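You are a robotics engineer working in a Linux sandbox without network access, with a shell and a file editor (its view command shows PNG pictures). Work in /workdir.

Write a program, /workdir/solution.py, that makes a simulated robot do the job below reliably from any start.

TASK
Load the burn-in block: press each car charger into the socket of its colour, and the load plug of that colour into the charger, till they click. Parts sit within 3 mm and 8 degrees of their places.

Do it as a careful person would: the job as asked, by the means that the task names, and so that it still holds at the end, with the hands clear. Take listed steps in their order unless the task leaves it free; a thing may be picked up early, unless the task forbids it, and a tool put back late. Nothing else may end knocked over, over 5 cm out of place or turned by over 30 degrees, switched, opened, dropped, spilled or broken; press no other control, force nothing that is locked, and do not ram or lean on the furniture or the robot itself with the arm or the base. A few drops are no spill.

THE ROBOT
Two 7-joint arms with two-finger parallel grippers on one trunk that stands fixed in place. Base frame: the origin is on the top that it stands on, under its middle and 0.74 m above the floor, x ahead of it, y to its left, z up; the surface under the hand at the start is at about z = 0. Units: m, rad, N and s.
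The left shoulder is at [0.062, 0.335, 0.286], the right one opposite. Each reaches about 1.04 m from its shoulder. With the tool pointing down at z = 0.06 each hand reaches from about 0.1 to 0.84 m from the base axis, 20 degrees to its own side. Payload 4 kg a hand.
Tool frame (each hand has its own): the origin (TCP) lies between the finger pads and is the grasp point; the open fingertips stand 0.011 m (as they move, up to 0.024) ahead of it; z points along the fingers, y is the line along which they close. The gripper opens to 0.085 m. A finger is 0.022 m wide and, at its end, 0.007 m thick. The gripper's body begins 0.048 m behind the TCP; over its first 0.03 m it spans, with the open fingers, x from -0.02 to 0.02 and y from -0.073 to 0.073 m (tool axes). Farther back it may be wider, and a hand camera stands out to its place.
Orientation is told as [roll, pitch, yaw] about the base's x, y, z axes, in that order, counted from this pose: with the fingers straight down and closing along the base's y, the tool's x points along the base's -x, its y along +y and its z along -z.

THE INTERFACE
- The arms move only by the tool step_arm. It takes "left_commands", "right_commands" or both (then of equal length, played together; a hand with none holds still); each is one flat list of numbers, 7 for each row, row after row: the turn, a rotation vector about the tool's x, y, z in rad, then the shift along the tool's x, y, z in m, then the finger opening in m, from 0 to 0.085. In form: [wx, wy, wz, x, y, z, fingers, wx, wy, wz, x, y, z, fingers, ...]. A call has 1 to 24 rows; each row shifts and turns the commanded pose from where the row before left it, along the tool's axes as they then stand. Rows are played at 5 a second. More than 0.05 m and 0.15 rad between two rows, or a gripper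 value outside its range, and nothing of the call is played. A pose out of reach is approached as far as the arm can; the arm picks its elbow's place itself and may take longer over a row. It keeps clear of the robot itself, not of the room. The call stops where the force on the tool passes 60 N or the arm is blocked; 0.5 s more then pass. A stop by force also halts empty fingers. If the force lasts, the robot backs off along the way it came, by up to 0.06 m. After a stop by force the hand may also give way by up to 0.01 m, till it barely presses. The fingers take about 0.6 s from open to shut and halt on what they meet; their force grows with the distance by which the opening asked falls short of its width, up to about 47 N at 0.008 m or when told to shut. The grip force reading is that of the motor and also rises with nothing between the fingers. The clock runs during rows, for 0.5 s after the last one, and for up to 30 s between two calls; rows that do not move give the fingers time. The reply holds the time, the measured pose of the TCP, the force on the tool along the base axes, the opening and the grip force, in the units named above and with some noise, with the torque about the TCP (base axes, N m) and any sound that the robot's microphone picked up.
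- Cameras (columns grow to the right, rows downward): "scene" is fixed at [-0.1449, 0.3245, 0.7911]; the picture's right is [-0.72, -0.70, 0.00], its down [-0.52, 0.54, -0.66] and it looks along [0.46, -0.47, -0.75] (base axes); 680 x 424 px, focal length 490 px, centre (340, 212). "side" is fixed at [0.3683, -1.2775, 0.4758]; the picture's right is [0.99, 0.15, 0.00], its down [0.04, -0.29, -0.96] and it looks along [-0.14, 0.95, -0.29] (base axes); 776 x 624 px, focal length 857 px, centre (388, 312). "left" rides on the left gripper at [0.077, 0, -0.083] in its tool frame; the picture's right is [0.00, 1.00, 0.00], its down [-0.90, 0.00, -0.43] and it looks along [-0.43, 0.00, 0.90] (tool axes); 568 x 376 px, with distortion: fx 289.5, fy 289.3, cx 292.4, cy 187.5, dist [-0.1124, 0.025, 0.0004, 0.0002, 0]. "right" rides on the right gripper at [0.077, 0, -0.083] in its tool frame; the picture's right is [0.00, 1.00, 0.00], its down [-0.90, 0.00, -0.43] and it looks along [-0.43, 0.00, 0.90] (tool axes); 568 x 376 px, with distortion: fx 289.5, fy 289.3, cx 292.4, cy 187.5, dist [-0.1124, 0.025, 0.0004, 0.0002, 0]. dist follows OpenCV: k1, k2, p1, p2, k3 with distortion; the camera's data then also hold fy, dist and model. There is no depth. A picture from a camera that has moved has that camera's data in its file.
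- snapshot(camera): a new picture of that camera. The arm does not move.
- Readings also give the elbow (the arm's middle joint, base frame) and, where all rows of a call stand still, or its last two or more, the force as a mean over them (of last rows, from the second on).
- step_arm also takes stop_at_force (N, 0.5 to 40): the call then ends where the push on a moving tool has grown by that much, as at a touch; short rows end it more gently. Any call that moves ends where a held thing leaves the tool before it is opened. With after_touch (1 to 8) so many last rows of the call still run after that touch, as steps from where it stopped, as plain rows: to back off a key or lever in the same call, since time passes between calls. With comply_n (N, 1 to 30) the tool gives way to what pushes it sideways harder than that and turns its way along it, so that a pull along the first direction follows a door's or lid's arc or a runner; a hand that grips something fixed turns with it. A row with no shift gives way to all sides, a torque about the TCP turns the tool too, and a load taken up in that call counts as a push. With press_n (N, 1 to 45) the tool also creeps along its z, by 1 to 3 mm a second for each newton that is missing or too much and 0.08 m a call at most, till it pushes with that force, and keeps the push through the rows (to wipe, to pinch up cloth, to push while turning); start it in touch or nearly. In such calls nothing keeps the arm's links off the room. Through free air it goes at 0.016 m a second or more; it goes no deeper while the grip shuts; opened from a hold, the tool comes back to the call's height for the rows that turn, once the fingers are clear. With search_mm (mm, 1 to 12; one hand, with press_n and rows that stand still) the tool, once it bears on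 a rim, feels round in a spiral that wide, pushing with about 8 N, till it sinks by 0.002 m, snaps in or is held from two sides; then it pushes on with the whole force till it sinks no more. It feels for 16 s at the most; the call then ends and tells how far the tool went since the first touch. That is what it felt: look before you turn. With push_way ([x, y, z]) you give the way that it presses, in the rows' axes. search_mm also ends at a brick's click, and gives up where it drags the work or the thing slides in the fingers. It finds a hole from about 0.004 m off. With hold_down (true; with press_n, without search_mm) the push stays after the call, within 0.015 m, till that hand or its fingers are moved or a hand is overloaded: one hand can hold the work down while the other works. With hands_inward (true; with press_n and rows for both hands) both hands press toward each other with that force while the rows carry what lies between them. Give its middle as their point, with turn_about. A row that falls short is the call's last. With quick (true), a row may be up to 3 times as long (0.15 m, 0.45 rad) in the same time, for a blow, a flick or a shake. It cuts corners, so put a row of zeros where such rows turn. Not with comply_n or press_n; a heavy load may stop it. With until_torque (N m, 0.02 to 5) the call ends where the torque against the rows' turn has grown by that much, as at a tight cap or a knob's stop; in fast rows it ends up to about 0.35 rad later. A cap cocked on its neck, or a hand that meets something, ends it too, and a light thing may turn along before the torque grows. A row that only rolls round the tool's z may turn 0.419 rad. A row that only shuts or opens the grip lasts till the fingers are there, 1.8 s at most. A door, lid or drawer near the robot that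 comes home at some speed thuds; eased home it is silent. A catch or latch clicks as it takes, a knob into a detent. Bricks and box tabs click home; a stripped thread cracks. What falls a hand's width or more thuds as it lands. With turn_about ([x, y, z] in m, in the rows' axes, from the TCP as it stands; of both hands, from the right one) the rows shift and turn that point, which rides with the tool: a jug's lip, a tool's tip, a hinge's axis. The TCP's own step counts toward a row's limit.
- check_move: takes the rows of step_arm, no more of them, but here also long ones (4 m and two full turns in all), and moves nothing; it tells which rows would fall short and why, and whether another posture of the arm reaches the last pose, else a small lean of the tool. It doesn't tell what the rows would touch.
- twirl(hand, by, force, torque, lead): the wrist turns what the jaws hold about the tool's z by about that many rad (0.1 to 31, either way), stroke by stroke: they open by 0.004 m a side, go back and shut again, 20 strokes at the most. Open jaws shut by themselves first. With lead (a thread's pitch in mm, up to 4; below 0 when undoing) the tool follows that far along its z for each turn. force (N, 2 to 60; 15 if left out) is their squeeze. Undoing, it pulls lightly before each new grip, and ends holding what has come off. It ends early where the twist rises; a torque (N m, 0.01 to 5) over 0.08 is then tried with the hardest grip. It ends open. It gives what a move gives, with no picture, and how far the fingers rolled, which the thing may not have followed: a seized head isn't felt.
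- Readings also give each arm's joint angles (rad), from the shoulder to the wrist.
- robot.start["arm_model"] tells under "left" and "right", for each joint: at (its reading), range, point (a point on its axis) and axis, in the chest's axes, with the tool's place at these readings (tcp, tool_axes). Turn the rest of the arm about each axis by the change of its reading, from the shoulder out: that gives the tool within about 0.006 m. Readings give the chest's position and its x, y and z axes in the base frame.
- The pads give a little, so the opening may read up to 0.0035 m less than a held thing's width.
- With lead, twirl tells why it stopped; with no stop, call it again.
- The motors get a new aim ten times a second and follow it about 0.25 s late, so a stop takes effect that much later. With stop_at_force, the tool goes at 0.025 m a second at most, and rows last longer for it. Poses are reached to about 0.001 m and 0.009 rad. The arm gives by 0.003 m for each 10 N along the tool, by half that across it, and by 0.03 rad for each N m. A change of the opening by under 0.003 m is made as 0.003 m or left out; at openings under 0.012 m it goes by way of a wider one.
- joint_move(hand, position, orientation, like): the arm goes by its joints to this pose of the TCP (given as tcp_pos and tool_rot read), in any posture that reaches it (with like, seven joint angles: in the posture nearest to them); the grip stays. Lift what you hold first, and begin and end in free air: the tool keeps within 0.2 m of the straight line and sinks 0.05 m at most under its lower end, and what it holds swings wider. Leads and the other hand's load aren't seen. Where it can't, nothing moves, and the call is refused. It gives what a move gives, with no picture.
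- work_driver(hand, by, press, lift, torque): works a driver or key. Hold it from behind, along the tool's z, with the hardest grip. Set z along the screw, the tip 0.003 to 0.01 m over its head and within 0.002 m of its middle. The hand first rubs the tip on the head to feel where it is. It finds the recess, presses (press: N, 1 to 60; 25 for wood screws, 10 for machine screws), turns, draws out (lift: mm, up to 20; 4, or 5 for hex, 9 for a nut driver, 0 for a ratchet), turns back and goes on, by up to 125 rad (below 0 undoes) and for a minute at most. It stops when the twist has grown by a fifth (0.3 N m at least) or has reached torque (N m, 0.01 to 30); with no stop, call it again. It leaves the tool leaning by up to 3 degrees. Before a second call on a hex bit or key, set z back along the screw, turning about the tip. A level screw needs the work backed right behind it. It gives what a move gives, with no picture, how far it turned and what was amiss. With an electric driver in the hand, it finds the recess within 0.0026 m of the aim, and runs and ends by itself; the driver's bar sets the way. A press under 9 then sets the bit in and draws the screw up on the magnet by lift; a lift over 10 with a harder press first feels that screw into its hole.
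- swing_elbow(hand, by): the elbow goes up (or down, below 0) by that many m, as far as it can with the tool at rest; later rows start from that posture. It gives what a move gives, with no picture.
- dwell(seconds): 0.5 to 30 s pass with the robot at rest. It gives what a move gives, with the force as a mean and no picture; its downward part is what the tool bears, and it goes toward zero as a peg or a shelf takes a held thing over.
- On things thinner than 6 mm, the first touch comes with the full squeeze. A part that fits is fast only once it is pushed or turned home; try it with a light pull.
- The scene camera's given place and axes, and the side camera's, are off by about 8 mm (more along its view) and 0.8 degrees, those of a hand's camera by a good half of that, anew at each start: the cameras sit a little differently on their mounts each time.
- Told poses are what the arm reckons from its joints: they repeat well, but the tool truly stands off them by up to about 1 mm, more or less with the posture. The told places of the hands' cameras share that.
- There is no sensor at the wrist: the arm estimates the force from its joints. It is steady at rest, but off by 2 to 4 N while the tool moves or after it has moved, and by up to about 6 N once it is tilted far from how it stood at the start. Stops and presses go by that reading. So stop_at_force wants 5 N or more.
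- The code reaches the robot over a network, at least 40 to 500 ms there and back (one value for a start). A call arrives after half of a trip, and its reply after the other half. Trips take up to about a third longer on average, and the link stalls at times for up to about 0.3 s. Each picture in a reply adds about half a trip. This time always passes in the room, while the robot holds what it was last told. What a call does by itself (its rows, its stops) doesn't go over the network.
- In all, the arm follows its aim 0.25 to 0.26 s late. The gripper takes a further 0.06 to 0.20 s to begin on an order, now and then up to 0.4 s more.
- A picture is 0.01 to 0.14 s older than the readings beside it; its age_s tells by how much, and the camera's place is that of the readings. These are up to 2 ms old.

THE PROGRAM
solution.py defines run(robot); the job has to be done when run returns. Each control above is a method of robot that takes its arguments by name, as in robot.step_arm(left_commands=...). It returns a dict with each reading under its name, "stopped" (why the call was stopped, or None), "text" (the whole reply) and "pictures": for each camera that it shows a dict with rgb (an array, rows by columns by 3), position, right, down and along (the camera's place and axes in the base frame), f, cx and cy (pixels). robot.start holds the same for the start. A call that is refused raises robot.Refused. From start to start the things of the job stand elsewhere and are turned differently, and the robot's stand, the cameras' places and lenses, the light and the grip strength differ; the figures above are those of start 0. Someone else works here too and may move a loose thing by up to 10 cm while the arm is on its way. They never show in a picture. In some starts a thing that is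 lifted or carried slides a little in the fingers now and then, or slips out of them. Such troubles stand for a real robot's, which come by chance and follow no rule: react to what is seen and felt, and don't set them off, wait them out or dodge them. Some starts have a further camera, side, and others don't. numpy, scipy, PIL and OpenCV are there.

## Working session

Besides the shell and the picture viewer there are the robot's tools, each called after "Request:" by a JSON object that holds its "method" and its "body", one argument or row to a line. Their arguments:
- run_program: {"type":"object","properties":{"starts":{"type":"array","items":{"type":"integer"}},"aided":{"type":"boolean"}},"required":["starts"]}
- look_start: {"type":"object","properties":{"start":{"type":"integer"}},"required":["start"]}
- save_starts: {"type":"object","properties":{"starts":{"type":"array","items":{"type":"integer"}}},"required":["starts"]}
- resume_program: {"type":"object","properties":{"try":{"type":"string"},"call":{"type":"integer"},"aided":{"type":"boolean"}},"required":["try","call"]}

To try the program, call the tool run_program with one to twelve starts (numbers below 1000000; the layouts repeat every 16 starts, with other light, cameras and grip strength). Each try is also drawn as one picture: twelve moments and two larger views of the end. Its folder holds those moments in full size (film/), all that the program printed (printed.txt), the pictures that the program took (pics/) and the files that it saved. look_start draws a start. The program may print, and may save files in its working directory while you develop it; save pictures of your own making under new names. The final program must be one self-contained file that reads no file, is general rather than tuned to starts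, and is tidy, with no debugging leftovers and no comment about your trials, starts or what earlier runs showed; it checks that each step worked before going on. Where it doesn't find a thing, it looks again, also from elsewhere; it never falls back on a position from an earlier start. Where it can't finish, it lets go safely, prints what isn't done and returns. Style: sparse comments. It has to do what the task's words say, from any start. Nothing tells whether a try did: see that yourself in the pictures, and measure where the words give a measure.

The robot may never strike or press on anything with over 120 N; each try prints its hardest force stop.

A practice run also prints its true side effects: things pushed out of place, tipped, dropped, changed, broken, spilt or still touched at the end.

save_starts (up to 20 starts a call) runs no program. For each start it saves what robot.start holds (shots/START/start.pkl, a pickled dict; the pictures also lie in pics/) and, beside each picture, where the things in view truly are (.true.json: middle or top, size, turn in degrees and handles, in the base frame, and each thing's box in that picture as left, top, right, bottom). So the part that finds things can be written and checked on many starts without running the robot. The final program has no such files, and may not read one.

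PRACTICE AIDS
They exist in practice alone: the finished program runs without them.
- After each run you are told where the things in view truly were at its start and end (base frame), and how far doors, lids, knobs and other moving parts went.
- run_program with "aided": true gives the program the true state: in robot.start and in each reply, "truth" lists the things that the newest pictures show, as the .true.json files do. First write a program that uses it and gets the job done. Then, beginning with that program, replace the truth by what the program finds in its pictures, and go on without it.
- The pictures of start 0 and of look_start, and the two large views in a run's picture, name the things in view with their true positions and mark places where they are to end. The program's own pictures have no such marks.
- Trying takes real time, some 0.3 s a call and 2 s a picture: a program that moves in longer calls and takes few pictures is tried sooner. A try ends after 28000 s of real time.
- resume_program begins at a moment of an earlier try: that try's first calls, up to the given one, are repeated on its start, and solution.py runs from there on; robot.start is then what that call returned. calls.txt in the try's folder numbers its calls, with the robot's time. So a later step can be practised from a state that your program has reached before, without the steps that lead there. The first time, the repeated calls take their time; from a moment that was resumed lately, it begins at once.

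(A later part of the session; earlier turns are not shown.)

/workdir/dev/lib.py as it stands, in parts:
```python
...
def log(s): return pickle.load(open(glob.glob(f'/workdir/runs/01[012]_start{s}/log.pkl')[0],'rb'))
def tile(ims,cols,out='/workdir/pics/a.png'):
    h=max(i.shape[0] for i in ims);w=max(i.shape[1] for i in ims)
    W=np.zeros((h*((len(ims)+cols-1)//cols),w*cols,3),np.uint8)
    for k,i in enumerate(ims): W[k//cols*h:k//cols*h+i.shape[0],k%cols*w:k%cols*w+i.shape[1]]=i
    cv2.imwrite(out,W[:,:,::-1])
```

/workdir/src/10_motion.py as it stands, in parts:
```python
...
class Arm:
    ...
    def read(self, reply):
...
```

View /workdir/pics/a.png

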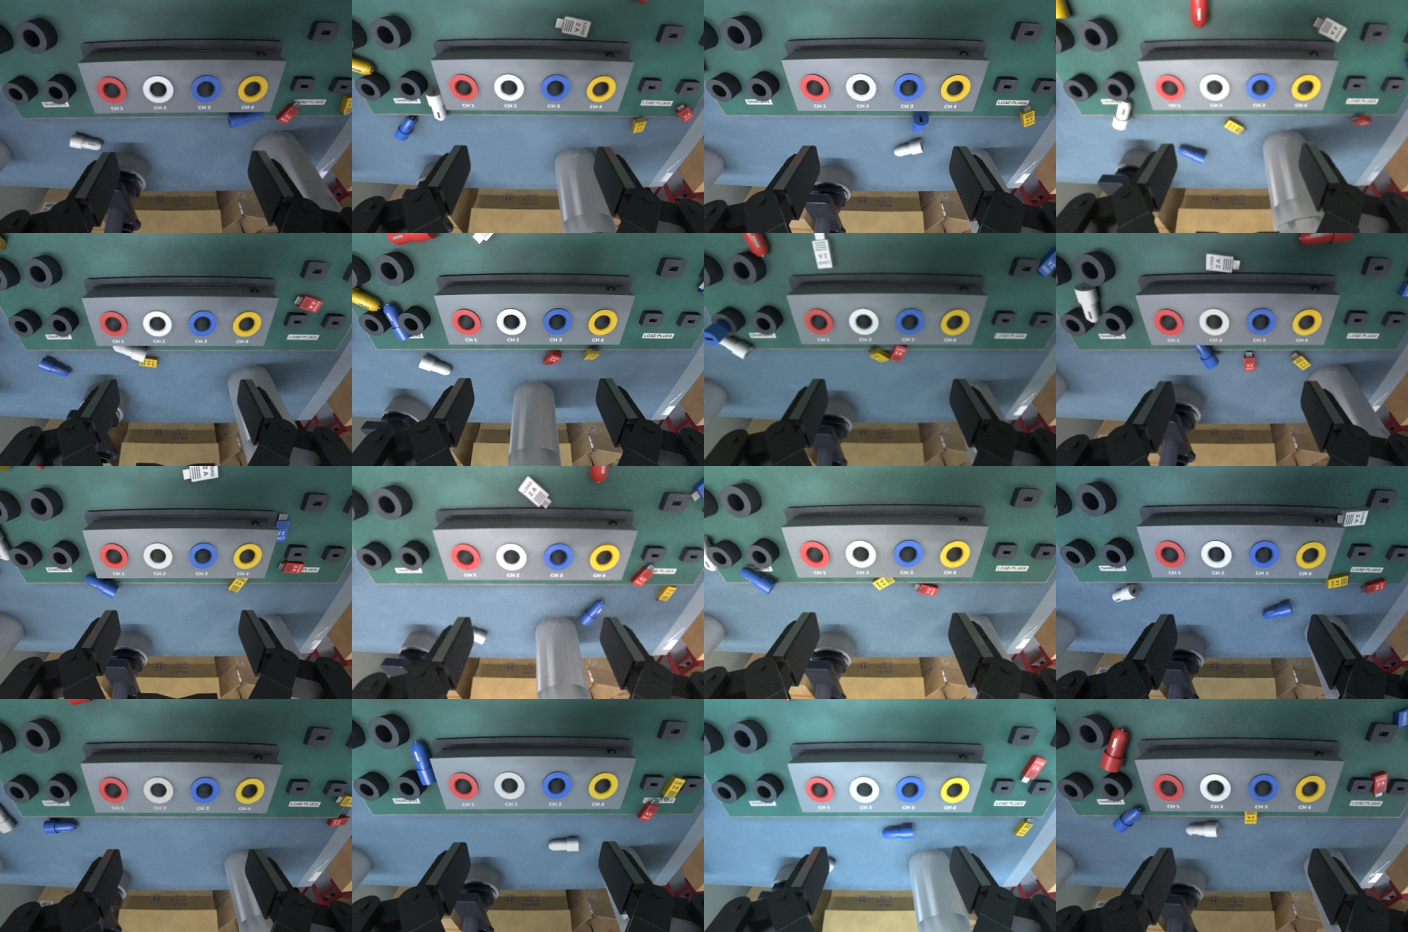

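```bash
cd /workdir && ls -la . src dev runs | head -120
```

```text
.:
total 128
drwxr-xr-x  9 agent agent  4096 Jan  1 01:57 .
drwxr-xr-x 22 root  root   4096 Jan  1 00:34 ..
drwxr-xr-x  2 agent agent  4096 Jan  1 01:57 __pycache__
-rw-r--r--  1 agent agent  1708 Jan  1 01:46 base.py
-rwxr-xr-x  1 agent agent    92 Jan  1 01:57 build.sh
drwxr-xr-x  2 agent agent  4096 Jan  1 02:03 dev
-rw-r--r--  1 agent agent   749 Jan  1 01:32 e1.py
-rw-r--r--  1 agent agent   881 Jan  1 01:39 e2.py
-rw-r--r--  1 agent agent  1267 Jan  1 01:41 e3.py
-rw-r--r--  1 agent agent   810 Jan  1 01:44 e4.py
-rw-r--r--  1 agent agent   913 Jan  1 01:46 e5.py
-rw-r--r--  1 agent agent   649 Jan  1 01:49 e6.py
-rw-r--r--  1 agent agent   586 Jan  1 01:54 e7.py
-rw-r--r--  1 agent agent  1421 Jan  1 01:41 geo.py
-rw-r--r--  1 agent agent  1054 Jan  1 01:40 grid.py
-rw-r--r--  1 agent agent  3158 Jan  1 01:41 kin.py
-rw-r--r--  1 agent agent  1236 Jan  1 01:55 meas.py
-rwxr-xr-x  1 agent agent    50 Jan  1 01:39 mk.sh
-rw-r--r--  1 agent agent   724 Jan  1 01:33 mont.py
drwxr-xr-x  2 agent agent  4096 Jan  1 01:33 pics
drwxr-xr-x 26 agent agent  4096 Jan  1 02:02 runs
drwxr-xr-x 18 agent agent  4096 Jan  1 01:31 shots
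-rw-r--r--  1 agent agent   462 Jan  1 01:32 show.py
-rw-r--r--  1 agent agent 20761 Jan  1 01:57 solution.py
drwxr-xr-x  2 agent agent  4096 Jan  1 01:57 src
drwxr-xr-x  3 agent agent  4096 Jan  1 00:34 start0

dev:
total 20
drwxr-xr-x 2 agent agent 4096 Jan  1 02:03 .
drwxr-xr-x 9 agent agent 4096 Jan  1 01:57 ..
-rw-r--r-- 1 agent agent 3594 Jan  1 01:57 collect.py
-rw-r--r-- 1 agent agent  555 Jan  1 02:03 lib.py
-rw-r--r-- 1 agent agent  156 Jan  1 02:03 v1.py

runs:
total 104
drwxr-xr-x 26 agent agent 4096 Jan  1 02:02 .
drwxr-xr-x  9 agent agent 4096 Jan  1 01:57 ..
drwxr-xr-x  4 agent agent 4096 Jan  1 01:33 002_start0
drwxr-xr-x  4 agent agent 4096 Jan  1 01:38 003_start0
drwxr-xr-x  4 agent agent 4096 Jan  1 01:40 004_start0
drwxr-xr-x  4 agent agent 4096 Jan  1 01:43 005_start0
drwxr-xr-x  4 agent agent 4096 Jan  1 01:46 006_start0
drwxr-xr-x  4 agent agent 4096 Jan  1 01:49 007_start0
drwxr-xr-x  4 agent agent 4096 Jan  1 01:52 008_start0
drwxr-xr-x  4 agent agent 4096 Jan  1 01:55 009_start0
drwxr-xr-x  4 agent agent 4096 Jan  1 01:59 010_start0
drwxr-xr-x  4 agent agent 4096 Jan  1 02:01 011_start1
drwxr-xr-x  4 agent agent 4096 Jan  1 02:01 011_start2
drwxr-xr-x  4 agent agent 4096 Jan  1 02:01 011_start3
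drwxr-xr-x  4 agent agent 4096 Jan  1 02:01 011_start4
drwxr-xr-x  4 agent agent 4096 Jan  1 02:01 011_start5
drwxr-xr-x  4 agent agent 4096 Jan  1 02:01 011_start6
drwxr-xr-x  4 agent agent 4096 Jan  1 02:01 011_start7
drwxr-xr-x  4 agent agent 4096 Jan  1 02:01 011_start8
drwxr-xr-x  4 agent agent 4096 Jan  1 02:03 012_start10
drwxr-xr-x  4 agent agent 4096 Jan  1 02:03 012_start11
drwxr-xr-x  4 agent agent 4096 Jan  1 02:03 012_start12
drwxr-xr-x  4 agent agent 4096 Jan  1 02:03 012_start13
drwxr-xr-x  4 agent agent 4096 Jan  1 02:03 012_start14
drwxr-xr-x  4 agent agent 4096 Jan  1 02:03 012_start15
drwxr-xr-x  4 agent agent 4096 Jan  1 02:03 012_start9

src:
total 28
drwxr-xr-x 2 agent agent  4096 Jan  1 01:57 .
drwxr-xr-x 9 agent agent  4096 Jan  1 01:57 ..
-rw-r--r-- 1 agent agent 17167 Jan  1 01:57 10_motion.py
```

```bash
cd /workdir && cat src/10_motion.py
```

```text
"""Loads the burn-in block: each charger into its socket, then each load plug into its charger."""
import itertools
from dataclasses import dataclass, field

import cv2
import numpy as np
from scipy.optimize import least_squares
from scipy.spatial.transform import Rotation

UP = np.array([0.0, 0.0, 1.0])
TOOL_DOWN = np.diag([-1.0, 1.0, -1.0])
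CAMERA_AT = np.array([0.077, 0.0, -0.083])
CAMERA_AXES = np.array([[0.0, -0.9028, -0.43], [1.0, 0.0, 0.0], [0.0, -0.43, 0.9028]])
WIDE_OPEN = 0.085

# The fixture, in the block's frame: origin on the bench under its middle, y along the sockets.
MAT_Z, BLOCK_Z, SOCKET_Z = 0.012, 0.060, 0.063
SOCKET_RADIUS, SOCKET_PITCH = 0.019, 0.060
RINGS = [(x, y) for x in (-0.015, 0.065) for y in (0.19, 0.26)]
HOLDERS = [(x, -y) for x, y in RINGS]


class Setback(Exception):
    """A step did not work; the caller may look again and retry."""


# ---------------------------------------------------------------- geometry

def unit(v):
    v = np.asarray(v, float)
    return v / np.linalg.norm(v, axis=-1, keepdims=True)


def turn(axis, angle):
    return Rotation.from_rotvec(np.asarray(axis, float) * angle).as_matrix()


def frame(z, y=None):
    """Axes with the given z, and y as near to the given one as can be."""
    z = unit(z)
    y = np.eye(3)[np.argmin(np.abs(z))] if y is None else np.asarray(y, float)
    y = unit(y - z * (z @ y))
    return np.column_stack([np.cross(y, z), y, z])


def angle_about(axis, a, b):
    return np.arctan2(axis @ np.cross(a, b), a @ b - (a @ axis) * (b @ axis))


def wrap(angle, period=2 * np.pi):
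    return (angle + period / 2) % period - period / 2


@dataclass
class Pose:
    p: np.ndarray
    R: np.ndarray = field(default_factory=lambda: np.eye(3))

    def __matmul__(self, other):
        return Pose(self.p + self.R @ other.p, self.R @ other.R)

    def __call__(self, points):
        return np.asarray(points) @ self.R.T + self.p

    def inv(self):
        return Pose(-self.R.T @ self.p, self.R.T)

    def shifted(self, by):
        return Pose(self.p + by, self.R)

    def nudged(self, six):
        return self @ Pose(np.asarray(six[:3], float), turn(six[3:6], 1.0))


@dataclass
class Solid:
    """A box whose edges along z are rounded; with full rounding, a cylinder."""
    pose: Pose
    half: tuple
    rounding: float = 0.0


def box(pose, low, high, rounding=0.0):
    low, high = np.array(low, float), np.array(high, float)
    return Solid(pose @ Pose((low + high) / 2), (high - low) / 2, rounding)


def rod(a, b, radius):
    a, b = np.array(a, float), np.array(b, float)
    return Solid(Pose((a + b) / 2, frame(b - a)), (radius, radius, np.linalg.norm(b - a) / 2), radius)


class Obstacles:
    def __init__(self, solids):
        self.R = np.array([s.pose.R for s in solids])
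        self.origin = np.array([s.pose.p @ s.pose.R for s in solids])
        self.rounding = np.array([s.rounding for s in solids])
        self.core = np.array([s.half for s in solids]) - np.outer(self.rounding, [1, 1, 0])

    def distances(self, points, which=slice(None)):
        d = np.abs(points @ self.R[which] - self.origin[which, None]) - self.core[which, None]
        x, y, z = d[..., 0], d[..., 1], d[..., 2]
        side = np.hypot(np.maximum(x, 0), np.maximum(y, 0)) + np.minimum(np.maximum(x, y), 0)
        side -= self.rounding[which, None]
        return np.hypot(np.maximum(side, 0), np.maximum(z, 0)) + np.minimum(np.maximum(side, z), 0)

    def gap(self, points, radii=0.0):
        """The least distance from these spheres to any solid, up to 5 cm."""
        middle = points.mean(0)
        reach = np.max(np.linalg.norm(points - middle, axis=1) + radii)
        near = self.distances(middle[None])[:, 0] < reach + 0.05
        return min(0.05, (self.distances(points, near) - radii).min()) if near.any() else 0.05


def fixture_solids(block):
    solids = [box(block, (-0.35, -0.37, -0.05), (0.49, 1.35, 0.0)),
              box(block, (-0.085, -0.31, -0.01), (0.235, 0.31, MAT_Z)),
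              box(block, (-0.048, -0.146, 0.0), (0.048, 0.146, 0.018), 0.006),
              box(block, (-0.0375, -0.125, 0.0), (0.0375, 0.125, BLOCK_Z)),
              box(block, (-0.019, -0.109, 0.0), (0.019, 0.109, SOCKET_Z), 0.019),
              box(block, (0.03, -0.115, 0.025), (0.046, -0.095, 0.047))]
    solids += [rod(block((x, y, 0.0)), block((x, y, 0.038)), 0.019) for x, y in RINGS]
    solids += [box(block, (x - 0.012, y - 0.016, 0.0), (x + 0.012, y + 0.016, 0.026), 0.004) for x, y in HOLDERS]
    return solids


def room_solids(block):
    """The wall, its shelf, the leaflets and the rack of boxes round the fixture."""
    slope = block @ Pose(np.array([0.245, 0.0, 0.0]), turn((0, 1, 0), 0.56))
    return [box(block, (0.48, -1.5, -0.8), (0.8, 1.5, 1.5)),
            box(block, (0.11, -0.29, 0.725), (0.6, 0.6, 1.0)),
            box(block, (0.36, -0.24, 0.55), (0.6, 0.5, 0.8)),
            box(slope, (0.0, -0.25, -0.01), (0.2, 0.25, 0.325)),
            box(slope, (0.0, 0.4, -0.01), (0.2, 1.1, 0.325)),
            box(block, (-0.07, 0.368, 0.0), (0.17, 0.562, 0.036)),
            box(block, (-0.053, 0.378, 0.0), (0.153, 0.55, 0.133))]


def stand_solids():
    """The camera mast between the arms."""
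    return [rod((0, 0, 0), (0, 0, 0.1), 0.052),
            box(Pose(np.zeros(3)), (-0.11, -0.032, 0.09), (0.08, 0.032, 0.128)),
            rod((-0.005, 0, 0.12), (-0.17, 0, 0.77), 0.03),
            rod((-0.14, -0.08, 0.86), (-0.14, 0.08, 0.86), 0.09)]


# ---------------------------------------------------------------- the hand's shape

def lattice(xs, ys, zs):
    return np.array(list(itertools.product(xs, ys, zs)), float)


def fingertip(opening):
    """How far the fingertips stand ahead of the TCP."""
    return np.sqrt(0.0572 ** 2 - (opening / 2 - 0.005) ** 2) - 0.033


def finger_points(opening):
    tip, half = fingertip(opening), opening / 2
    points = []
    for back, thick, wide in ((0, 7, 11), (4, 7.5, 11), (9, 8, 11), (15, 10, 11), (22, 12, 11), (29, 15, 12),
                              (34, 20, 20), (38, 27, 20), (46, 33, 20)):
        ys = half + np.linspace(0, thick, 2 + int(thick > 14)) / 1000
        points.append(lattice(np.linspace(-wide, wide, 5) / 1000, ys, [tip - back / 1000]))
    knuckle = lattice(np.linspace(-0.02, 0.02, 5), [0.065 + 0.1 * opening], [-0.062])
    points += [knuckle + (points[-1][2::3] - knuckle) * share for share in (-0.3, 0.0, 0.33, 0.66)]
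    points = np.vstack(points)
    return np.vstack([points, points * [1, -1, 1]])


def body_spheres():
    """The gripper's body with its side box and cameras, and the wrist, as x, y, z, radius."""
    groups = [(lattice([0], [-0.022, 0, 0.022], [-0.066, -0.085]), 0.022),
              (lattice([-0.044], [-0.01, 0.01], [-0.091, -0.109]), 0.014),
              (lattice([0.081], [0], [-0.096]), 0.023),
              (lattice([0.052], [0], [-0.113]), 0.012),
              (lattice([0.066], [-0.033, -0.011, 0.011, 0.033], [-0.149]), 0.02),
              (lattice([0], [0], np.arange(-0.125, -0.3, -0.028)), 0.046)]
    return np.vstack([np.column_stack([c, np.full(len(c), r)]) for c, r in groups])


BODY = body_spheres()


# ---------------------------------------------------------------- kinematics

class Chain:
    UPPER_ARM, FOREARM, HAND = 0.421, 0.3143, 0.3095

    def __init__(self, start, name):
        model = start["arm_model"][name]
        chest = Pose(np.array(start["chest position"]), np.array(start["chest axes"]).T)
        self.zero = np.array(model["at"])
        self.low, self.high = np.array(model["range"]).T
        self.points = chest(model["point"])
        self.axes = unit(np.array(model["axis"]) @ chest.R.T)
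        self.tool = chest @ Pose(np.array(model["tcp"]), frame(model["tool_axes"][2], model["tool_axes"][1]))
        self.cross = np.array([np.cross(np.eye(3), a) for a in self.axes])
        self.cross2 = self.cross @ self.cross
        self.shoulder = np.append(self.points[0, :2], self.points[1, 2])

    def forward(self, q):
        """The tool's pose, and a point on each joint's axis and that axis."""
        d = (q - self.zero)[:, None, None]
        turns = np.eye(3) + np.sin(d) * self.cross + (1 - np.cos(d)) * self.cross2
        R, p = np.eye(3), np.zeros(3)
        points, axes = np.empty((7, 3)), np.empty((7, 3))
        for i in range(7):
            points[i], axes[i] = R @ self.points[i] + p, R @ self.axes[i]
            R = R @ turns[i]
            p = points[i] - R @ self.points[i]
        return Pose(p, R) @ self.tool, points, axes

    def slack(self, q):
        return np.minimum(q - self.low, self.high - q)

    def inverse(self, pose, swivel):
        """The elbow-up posture with the third joint at `swivel`, or None."""
        wrist = pose.p - self.HAND * pose.R[:, 2]
        d = wrist - self.shoulder
        a, b = self.UPPER_ARM, self.FOREARM
        cosine = (d @ d - a * a - b * b) / (2 * a * b)
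        if not np.cos(self.high[3]) < cosine < 0.97:
            return None
        bend = np.arccos(cosine)
        lean = np.arctan2(np.hypot(d[0], d[1]), d[2]) - np.arctan2(b * np.sin(bend), a + b * cosine)
        q = np.array([np.arctan2(d[1], d[0]) * np.sign(self.axes[0, 2]), lean, swivel, bend, 0.0, 1.0, 0.0])
        moving = [0, 1, 3]
        for _ in range(12):
            _, points, axes = self.forward(q)
            miss = wrist - points[5]
            if miss @ miss < 1e-8:
                break
            step = np.linalg.lstsq(np.cross(axes[moving], points[5] - points[moving]).T, miss, rcond=None)[0]
            q[moving] += step * min(1.0, 0.5 / np.abs(step).max())
        else:
            return None
        q[4] += angle_about(axes[4], axes[5], np.cross(points[5] - points[4], pose.R[:, 2]))
        for joint, column in ((5, 2), (6, 0)):
            tool, _, axes = self.forward(q)
            q[joint] += angle_about(axes[joint], tool.R[:, column], pose.R[:, column])
        q = wrap(q)
        return q if self.slack(q).min() > 0 else None


# ---------------------------------------------------------------- an arm

class Arm:
    SLACK = np.array([0.3, 0.2, 0.3, 0.03, 0.3, 0.08, 0.22])

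    def __init__(self, robot, name):
        self.robot, self.name = robot, name
        self.chain = Chain(robot.start, name)
        self.opening = WIDE_OPEN
        self.load = np.empty((0, 3))
        self.mount = Pose(np.zeros(3))
        self.obstacles = None
        self.sounds = []
        self.read(robot.start)
        self.aim = self.pose

    def read(self, reply):
        def value(key):
            return np.array(reply[f"{self.name}_{key}"], float)

        self.pose = Pose(value("tcp_pos"), Rotation.from_euler("xyz", value("tool_rot")).as_matrix() @ TOOL_DOWN)
        self.q, self.force, self.width = value("joint angles"), value("force"), float(value("grip_width"))
        self.stopped = reply["stopped"]
        if reply.get("heard"):
            self.sounds.append(str(reply["heard"]))

    def solids(self):
        _, points, _ = self.chain.forward(self.q)
        hand = box(self.pose, (-0.055, -0.075, -0.17), (0.1, 0.075, 0.025))
        return [rod(points[1], points[3], 0.06), rod(points[3], points[5], 0.055),
                rod(points[5], self.pose.p, 0.05), hand]

    def pedestal(self):
        return rod(self.chain.shoulder * [1, 1, 0], self.chain.shoulder + 0.05 * UP, 0.05)

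    # -- planning

    def hand_gap(self, pose, opening=None, loaded=True):
        fingers = finger_points(max(self.opening, self.width) if opening is None else opening)
        points = np.vstack([fingers, self.load]) if loaded else fingers
        return min(self.obstacles.gap(pose(points)), self.body_gap(pose))

    def body_gap(self, pose):
        return self.obstacles.gap(pose(BODY[:, :3]), BODY[:, 3])

    def link_gap(self, q):
        tool, points, _ = self.chain.forward(q)
        upper = np.linspace(points[1], points[3], 9)
        links = np.vstack([upper[3:], np.linspace(points[3], points[5], 7)])
        folded = np.linalg.norm(tool(BODY[:, :3])[:, None] - upper, axis=2).min(1) - BODY[:, 3] - 0.05
        return min(self.obstacles.gap(links, 0.055), folded.min())

    def gap(self, q):
        return min(self.link_gap(q), self.hand_gap(self.chain.forward(q)[0]))

    def posture(self, *poses, near=None):
        """The best posture for the first pose that also serves the others, as (cost, joints), or None."""
        near = self.q if near is None else near
        found = []
        for swivel in (0.0, 0.45, -0.45, 0.9, -0.9):
            qs = list(itertools.takewhile(self.suits, (self.chain.inverse(p, swivel) for p in poses)))
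            if len(qs) == len(poses) and np.ptp(qs, axis=0).max() < 1.7:
                found.append((np.abs(qs[0] - near).max() + 2 * abs(swivel), qs[0]))
            if found and found[-1][0] < 2 * abs(swivel) + 1.0:
                break
        return min(found, key=lambda item: item[0], default=None)

    def suits(self, q):
        return (q is not None and (self.chain.slack(q) > self.SLACK).all() and q[5] > 0.25
                and self.link_gap(q) > 0.015)

    def clear_way(self, a, b, margin):
        count = int(np.abs(b - a) @ [25, 25, 15, 20, 10, 12, 5]) + 3
        shares = np.random.default_rng(0).permutation(np.linspace(0, 1, count))
        return all(self.gap(a + (b - a) * s) > margin for s in shares)

    def raised(self, q, height):
        pose = self.chain.forward(q)[0]
        for outward in (0.0, 0.05, 0.1):
            shift = height * UP + outward * unit((pose.p - self.chain.shoulder) * [1, 1, 0])
            above = self.chain.inverse(pose.shifted(shift), q[2])
            if above is not None and np.abs(above - q).max() < 1.2:
                return above
        return q

    def routes(self, start, goal):
        yield [goal]
        for height in (0.05, 0.1, 0.17):
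            a, b = self.raised(start, height), self.raised(goal, height)
            yield from ([a, goal], [b, goal], [a, b, goal])
        rng = np.random.default_rng(1)
        for _ in range(150):
            a, b = self.raised(start, rng.uniform(0, 0.15)), self.raised(goal, rng.uniform(0, 0.15))
            via = np.clip(a + (b - a) * rng.uniform(0, 1, 7) + rng.normal(0, 0.25, 7),
                          self.chain.low + 0.1, self.chain.high - 0.1)
            yield [a, via, b, goal]

    def hops(self, a, b):
        """Splits a joint motion till the tool stays near a straight line in each piece."""
        line = np.array([self.chain.forward(q)[0].p for q in np.linspace(a, b, 9)])
        bulge = np.linalg.norm(line - np.linspace(line[0], line[-1], 9), axis=1).max()
        if bulge < 0.1 and line[:, 2].min() > min(line[0, 2], line[-1, 2]) - 0.02:
            return [b]
        return self.hops(a, (a + b) / 2) + self.hops((a + b) / 2, b)

    # -- moving

    def travel(self, pose, goal):
        """Goes through free air to `pose` in the posture `goal`."""
        margin = min(0.02, 0.8 * self.gap(self.q) - 0.002, 0.8 * self.gap(goal) - 0.002)
        for route in self.routes(self.q, goal):
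            legs = list(zip([self.q] + route, route))
            if all(self.gap(b) > margin for _, b in legs) and all(self.clear_way(*leg, margin) for leg in legs):
                break
        else:
            raise Setback("no clear way for the arm")
        for q in [q for a, b in legs if a is not b for q in self.hops(a, b)]:
            target = pose if q is goal else self.chain.forward(q)[0]
            angles = Rotation.from_matrix(target.R @ TOOL_DOWN).as_euler("xyz")
            try:
                self.read(self.robot.joint_move(hand=self.name, position=target.p.tolist(),
                                                orientation=angles.tolist(), like=q.tolist()))
            except self.robot.Refused as refusal:
                raise Setback(f"a move was refused: {refusal}") from None
            self.aim = self.pose if self.stopped else target
            if self.stopped:
                raise Setback(self.stopped)

    def go(self, pose, *later):
        choice = self.posture(pose, *later)
        if choice is None:
            raise Setback("out of reach")
        self.travel(pose, choice[1])

    def slide(self, pose, step=0.02, rows=1, **options):
        """Moves the tool in a straight line; tells whether it got there without a stop."""
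        spin = Rotation.from_matrix(self.aim.R.T @ pose.R).as_rotvec()
        shift = pose.p - self.aim.p
        rows = int(np.clip(np.ceil(max(np.linalg.norm(shift) / step, np.linalg.norm(spin) / 0.1)), rows, 24))
        commands = []
        for i in range(rows):
            R = self.aim.R @ turn(spin, i / rows)
            commands += [*spin / rows, *R.T @ shift / rows, self.opening]
        self.read(self.robot.step_arm(**{f"{self.name}_commands": [float(c) for c in commands]}, **options))
        self.aim = self.pose if self.stopped else pose
        return not self.stopped

    def fingers(self, opening):
        self.opening = float(np.clip(opening, 0.0, WIDE_OPEN))
        self.slide(self.aim, rows=3)

    def camera_pose(self, tool):
        return tool @ Pose(CAMERA_AT, CAMERA_AXES) @ self.mount
```

```bash
cd /workdir && cat dev/lib.py dev/collect.py build.sh mont.py geo.py show.py
```

```text
import glob,pickle,sys,os
src=''.join(open(f).read() for f in sorted(glob.glob('/workdir/src/*.py')))
exec(compile(src,'/workdir/solution.py','exec'))
def log(s): return pickle.load(open(glob.glob(f'/workdir/runs/01[012]_start{s}/log.pkl')[0],'rb'))
def tile(ims,cols,out='/workdir/pics/a.png'):
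    h=max(i.shape[0] for i in ims);w=max(i.shape[1] for i in ims)
    W=np.zeros((h*((len(ims)+cols-1)//cols),w*cols,3),np.uint8)
    for k,i in enumerate(ims): W[k//cols*h:k//cols*h+i.shape[0],k%cols*w:k%cols*w+i.shape[1]]=i
    cv2.imwrite(out,W[:,:,::-1])


def things(robot, reply):
    t = reply['truth']
    return t if isinstance(t, list) else t['things']

def views(arm, target, dist, seen):
    out = []
    for yaw, pitch, roll in itertools.product(np.arange(12) * np.pi / 6, (0.45, 0.15, -0.15, 0.75), (0, 0.4, -0.4)):
        R = turn(UP, yaw) @ turn((0, 1, 0), pitch) @ turn((1, 0, 0), roll) @ TOOL_DOWN
        cam = arm.camera_pose(Pose(np.zeros(3), R))
        for side in (0, 0.45, -0.45):
            ray = cam.R @ unit([side, -0.15, 1])
            if ray[2] > -0.75 or any(ray @ s > 0.9 for s in seen): continue
            pose = Pose(target - ray * dist - cam.p, R)
            c = 1.5 * (1 + ray[2]) + 0.3 * abs(side) + 0.5 * np.linalg.norm(Rotation.from_matrix(R @ arm.pose.R.T).as_rotvec())
            out.append((c, pose, ray))
    out.sort(key=lambda o: o[0])
    good = []
    for c, pose, ray in out:
        if arm.hand_gap(pose) < 0.02: continue
        if arm.obstacles.gap(target - np.outer(np.linspace(0.03, dist, 20), ray)) < 0.008: continue
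        q = arm.posture(pose)
        if q: good.append((c + 0.4 * q[0], pose, ray, q[1]))
        if len(good) >= 6: break
    return min(good, key=lambda o: o[0], default=None)

def run(robot):
    import pickle, json
    a, b = Arm(robot, 'right'), Arm(robot, 'left')
    T = {}
    def note(r):
        for t in things(robot, r): T[t['name'], tuple(np.round(t['centre'][:2], 2))] = t
    note(robot.start); note(robot.snapshot(camera='scene'))
    lf = [t for t in T.values() if t['name'] == 'blue-sealed box'][0]['centre']
    block = Pose(np.array([lf[0] - 0.079, lf[1] - 0.465, 0]))
    base = fixture_solids(block) + room_solids(block) + stand_solids() + [a.pedestal(), b.pedestal()]
    for arm in (a, b):
        arm.slide(Pose(np.array([min(arm.pose.p[0], 0.42), arm.pose.p[1], 0.26]), TOOL_DOWN), step=0.04)
    b.obstacles = Obstacles(base + a.solids())
    b.go(Pose(np.array([0.12, 0.72, 0.27]), turn(UP, 0.5) @ TOOL_DOWN))
    a.obstacles = Obstacles(base + b.solids())
    log = []
    def snap(tag):
        r = robot.snapshot(camera='right'); note(r)
        log.append(dict(tag=tag, pic=r['pictures']['right'], truth=things(robot, r), q=a.q, block=block.p, width=a.width))
    def tool(p, yaw, pitch): return Pose(np.array(p), turn(UP, yaw) @ turn((0, 1, 0), pitch) @ TOOL_DOWN)
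    for p in ((0.40, -0.40, 0.27), (0.38, -0.2, 0.27), (0.38, 0.05, 0.27)):
        try: a.go(tool(p, np.pi, 0)); snap('survey')
        except Setback as e: print('survey', p, e)
    for p, yaw, pitch in (((0.03, 0.2, 0.2), np.pi, -0.1), ((0.02, 0, 0.2), np.pi, -0.2), ((0.08, -0.22, 0.2), np.pi, -0.1), ((0.08, 0.0, 0.14), np.pi, 0.1),
                          ((0.03, -0.2, 0.2), 0, 0.5), ((0.02, 0, 0.2), 0, 0.5), ((0.0, 0.22, 0.2), 0, 0.5), ((0.05, 0, 0.14), np.pi/2, 0.3), ((0.05, 0, 0.14), -np.pi/2, 0.3)):
        try: a.go(tool(block(p), yaw, pitch)); snap('survey')
        except Setback as e: print('survey', p, e)
    parts = []
    for t in T.values():
        if t['name'] in ('car charger', 'load plug') and not any(np.linalg.norm(np.subtract(t['centre'], u['centre'])) < 0.02 for u in parts): parts.append(t)
    for t in sorted(parts, key=lambda t: t['centre'][1]):
        seen = []
        for k in range(2):
            v = views(a, np.array(t['centre']), 0.19, seen)
            if v is None: print('no view', t['centre']); break
            try: a.travel(v[1], v[3])
            except Setback as e: print('view', t['centre'], e); break
            seen.append(v[2]); snap(t)
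    pickle.dump(log, open('log.pkl', 'wb'))
    print(len(parts), len(log))
#!/bin/bash
cd /workdir; cat src/*.py "$@" > solution.py; python3 -m py_compile solution.py
import sys,cv2,numpy as np
# mont.py out cols scale files...
out,cols,sc=sys.argv[1],int(sys.argv[2]),float(sys.argv[3])
ims=[]
for f in sys.argv[4:]:
    crop=None
    if '@' in f: f,c=f.split('@'); crop=list(map(int,c.split(',')))
    im=cv2.imread(f)
    if crop: im=im[crop[1]:crop[3],crop[0]:crop[2]]
    im=cv2.resize(im,None,fx=sc,fy=sc,interpolation=cv2.INTER_CUBIC if sc>1 else cv2.INTER_AREA)
    cv2.putText(im,f.split('/')[-1][:-4],(3,12),0,0.4,(0,255,255),1)
    ims.append(im)
h=max(i.shape[0] for i in ims);w=max(i.shape[1] for i in ims)
W=np.zeros((h*((len(ims)+cols-1)//cols),w*cols,3),np.uint8)
for k,i in enumerate(ims): W[k//cols*h:k//cols*h+i.shape[0],k%cols*w:k%cols*w+i.shape[1]]=i
cv2.imwrite(out,W)
import json,cv2,numpy as np,glob
def load(f):
    c=json.load(open(f[:-3]+'json')); c={k:(np.array(v) if isinstance(v,list) else v) for k,v in c.items()}
    c['rgb']=cv2.imread(f)[:,:,::-1].copy(); return c
def KD(c): return np.array([[c['f'],0,c['cx']],[0,c.get('fy',c['f']),c['cy']],[0,0,1.]]),np.array(c.get('dist',np.zeros(5)),float)
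def proj(c,X):
    K,D=KD(c); Y=(np.reshape(X,(-1,3))-c['position'])@np.array([c['right'],c['down'],c['along']]).T
    return cv2.projectPoints(Y,np.zeros(3),np.zeros(3),K,D)[0].reshape(np.shape(X)[:-1]+(2,))
def back(c,uv,z):
    K,D=KD(c); n=cv2.undistortPoints(np.reshape(uv,(-1,1,2)).astype(float),K,D)[:,0]
    d=n[:,:1]*c['right']+n[:,1:]*c['down']+c['along']; return c['position']+d*((z-c['position'][2])/d[:,2:])
def ortho(c,x0,x1,y0,y1,z,res,grid=None):
    X,Y=np.meshgrid(np.arange(x0,x1,res),np.arange(y0,y1,res),indexing='ij')
    m=proj(c,np.stack([X,Y,X*0+z],-1)).astype('f4'); o=cv2.remap(c['rgb'][:,:,::-1],m[...,0],m[...,1],cv2.INTER_CUBIC)
    if grid:
        o=np.ascontiguousarray(o)
        for x in np.arange(np.ceil(x0/grid),x1/grid)*grid:
            k=int(round((x-x0)/res)); o[k:k+1,::3]=(0,255,255); cv2.putText(o,'%.0f'%(x*1000),(0,k),0,0.35,(255,255,255))
        for y in np.arange(np.ceil(y0/grid),y1/grid)*grid:
            k=int(round((y-y0)/res)); o[::3,k:k+1]=(0,255,255); cv2.putText(o,'%.0f'%(y*1000),(k,10),0,0.35,(255,255,255))
    return o
import json,glob,sys
for s in range(16):
    seen={}
    for f in glob.glob(f'shots/{s}/pics/*.true.json'):
        for t in json.load(open(f))['things']:
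            seen[(t['name'],tuple(t['centre']))]=t
    print('start',s)
    for k in sorted(seen):
        t=seen[k]
        print('   ',t['name'],t['centre'],t['size'],t['yaw'],t['tilt'],t['foot_top_z'], {k:v for k,v in t.items() if k not in('name','centre','size','yaw','tilt','foot_top_z','box')} or '')
```

```bash
cd /workdir && cat dev/v1.py && python3 - <<'E'
exec(open('dev/lib.py').read())
L=log(0)
print({k:(v if k!='rgb' else v.shape) for k,v in L[0]['pic'].items()})
for t in L[4]['truth']: print(t)
print(L[12]['tag'])
tile([l['pic']['rgb'] for l in L[:12]],3)
E
nproc
```

```text
exec(open('/workdir/dev/lib.py').read())
tile([cv2.resize(log(s)[4]['pic']['rgb'],None,fx=0.62,fy=0.62,interpolation=cv2.INTER_AREA) for s in range(16)],4)
{'position': array([ 0.4758, -0.3999,  0.3537]), 'right': array([ 2.6e-03, -1.0e+00, -3.0e-04]), 'down': array([-0.903 , -0.0025,  0.4297]), 'along': array([-4.297e-01, -9.000e-04, -9.030e-01]), 'f': 289.5, 'cx': 292.4, 'cy': 187.5, 'fy': 289.3, 'dist': array([-0.1124,  0.025 ,  0.0004,  0.0002,  0.    ]), 'model': 'radial', 'age_s': 0.023, 'rgb': (376, 568, 3)}
{'name': 'car charger', 'centre': [0.38, -0.156, 0.024], 'size': [0.026, 0.026, 0.06], 'yaw': 23.0, 'tilt': 85, 'foot_top_z': [0.006, 0.042]}
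{'name': 'load plug', 'centre': [0.166, -0.316, 0.018], 'size': [0.02, 0.012, 0.043], 'yaw': -118.0, 'tilt': 90, 'foot_top_z': [0.012, 0.024]}
{'name': 'car charger', 'centre': [0.088, 0.065, 0.012], 'size': [0.026, 0.026, 0.06], 'yaw': -26.0, 'tilt': 85, 'foot_top_z': [-0.009, 0.033]}
{'name': 'load plug', 'centre': [0.36, -0.262, 0.018], 'size': [0.02, 0.012, 0.043], 'yaw': 161.0, 'tilt': 90, 'foot_top_z': [0.012, 0.024]}
{'name': 'car charger', 'centre': [0.161, -0.238, 0.024], 'size': [0.026, 0.026, 0.06], 'yaw': -142.0, 'tilt': 85, 'foot_top_z': [0.007, 0.042]}
{'name': 'load plug', 'centre': [0.27, -0.456, 0.013], 'size': [0.02, 0.012, 0.043], 'yaw': -26.0, 'tilt': 109, 'foot_top_z': [0.0, 0.027]}
{'name': 'car charger', 'centre': [0.316, 0.16, 0.024], 'size': [0.026, 0.026, 0.06], 'yaw': -170.0, 'tilt': 85, 'foot_top_z': [0.007, 0.041]}
{'name': 'load plug', 'centre': [0.18, -0.426, 0.018], 'size': [0.02, 0.012, 0.043], 'yaw': 106.0, 'tilt': 90, 'foot_top_z': [0.012, 0.024]}
{'name': 'burn-in block', 'centre': [0.235, -0.13, 0.038], 'size': [0.25, 0.075, 0.051], 'yaw': -90.0, 'tilt': 0, 'foot_top_z': [0.012, 0.063]}
{'name': 'burn-in pallet', 'centre': [0.31, -0.13, 0.019], 'size': [0.62, 0.32, 0.038], 'yaw': -90.0, 'tilt': 0, 'foot_top_z': [0.0, 0.038]}
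{'name': 'export carton left bottom flap', 'centre': [0.2, 0.765, 0.008], 'handles': [[0.17, 0.741, 0.009]], 'moves': 'turns', 'axis': [0.0, -1.0, 0.03], 'pivot': [0.238, 0.765, 0.008], 'now': 0.0, 'shut_open': [90.0, 0.0]}
{'name': 'export carton back bottom flap', 'centre': [0.196, 0.585, 0.011], 'handles': [[0.166, 0.551, 0.011]], 'moves': 'turns', 'axis': [0.0, -1.0, 0.0], 'pivot': [0.234, 0.585, 0.011], 'now': 0.0, 'shut_open': [90.0, 0.0]}
{'name': 'export carton left wall', 'centre': [0.31, 0.765, 0.008], 'moves': 'turns', 'axis': [-1.0, 0.0, 0.0], 'pivot': [0.31, 0.69, 0.009], 'now': 2.0, 'shut_open': [90.0, 0.0]}
{'name': 'export carton back wall', 'centre': [0.31, 0.585, 0.011], 'moves': 'turns', 'axis': [-1.0, 0.0, 0.0], 'pivot': [0.31, 0.48, 0.009], 'now': 178.0, 'shut_open': [90.0, 0.0]}
{'name': 'burn-in leaflet', 'centre': [0.591, -0.123, 0.133], 'size': [0.42, 0.193, 0.265], 'yaw': -91.0, 'tilt': 0, 'foot_top_z': [0.0, 0.265]}
{'name': 'export carton right wall', 'centre': [0.31, 0.555, 0.004], 'moves': 'turns', 'axis': [-1.0, 0.0, 0.0], 'pivot': [0.31, 0.63, 0.004], 'now': 2.0, 'shut_open': [90.0, 0.0]}
{'name': 'load plug', 'centre': [0.27, -0.456, 0.013], 'size': [0.02, 0.012, 0.043], 'yaw': -26.0, 'tilt': 109, 'foot_top_z': [0.0, 0.027]}
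2
```

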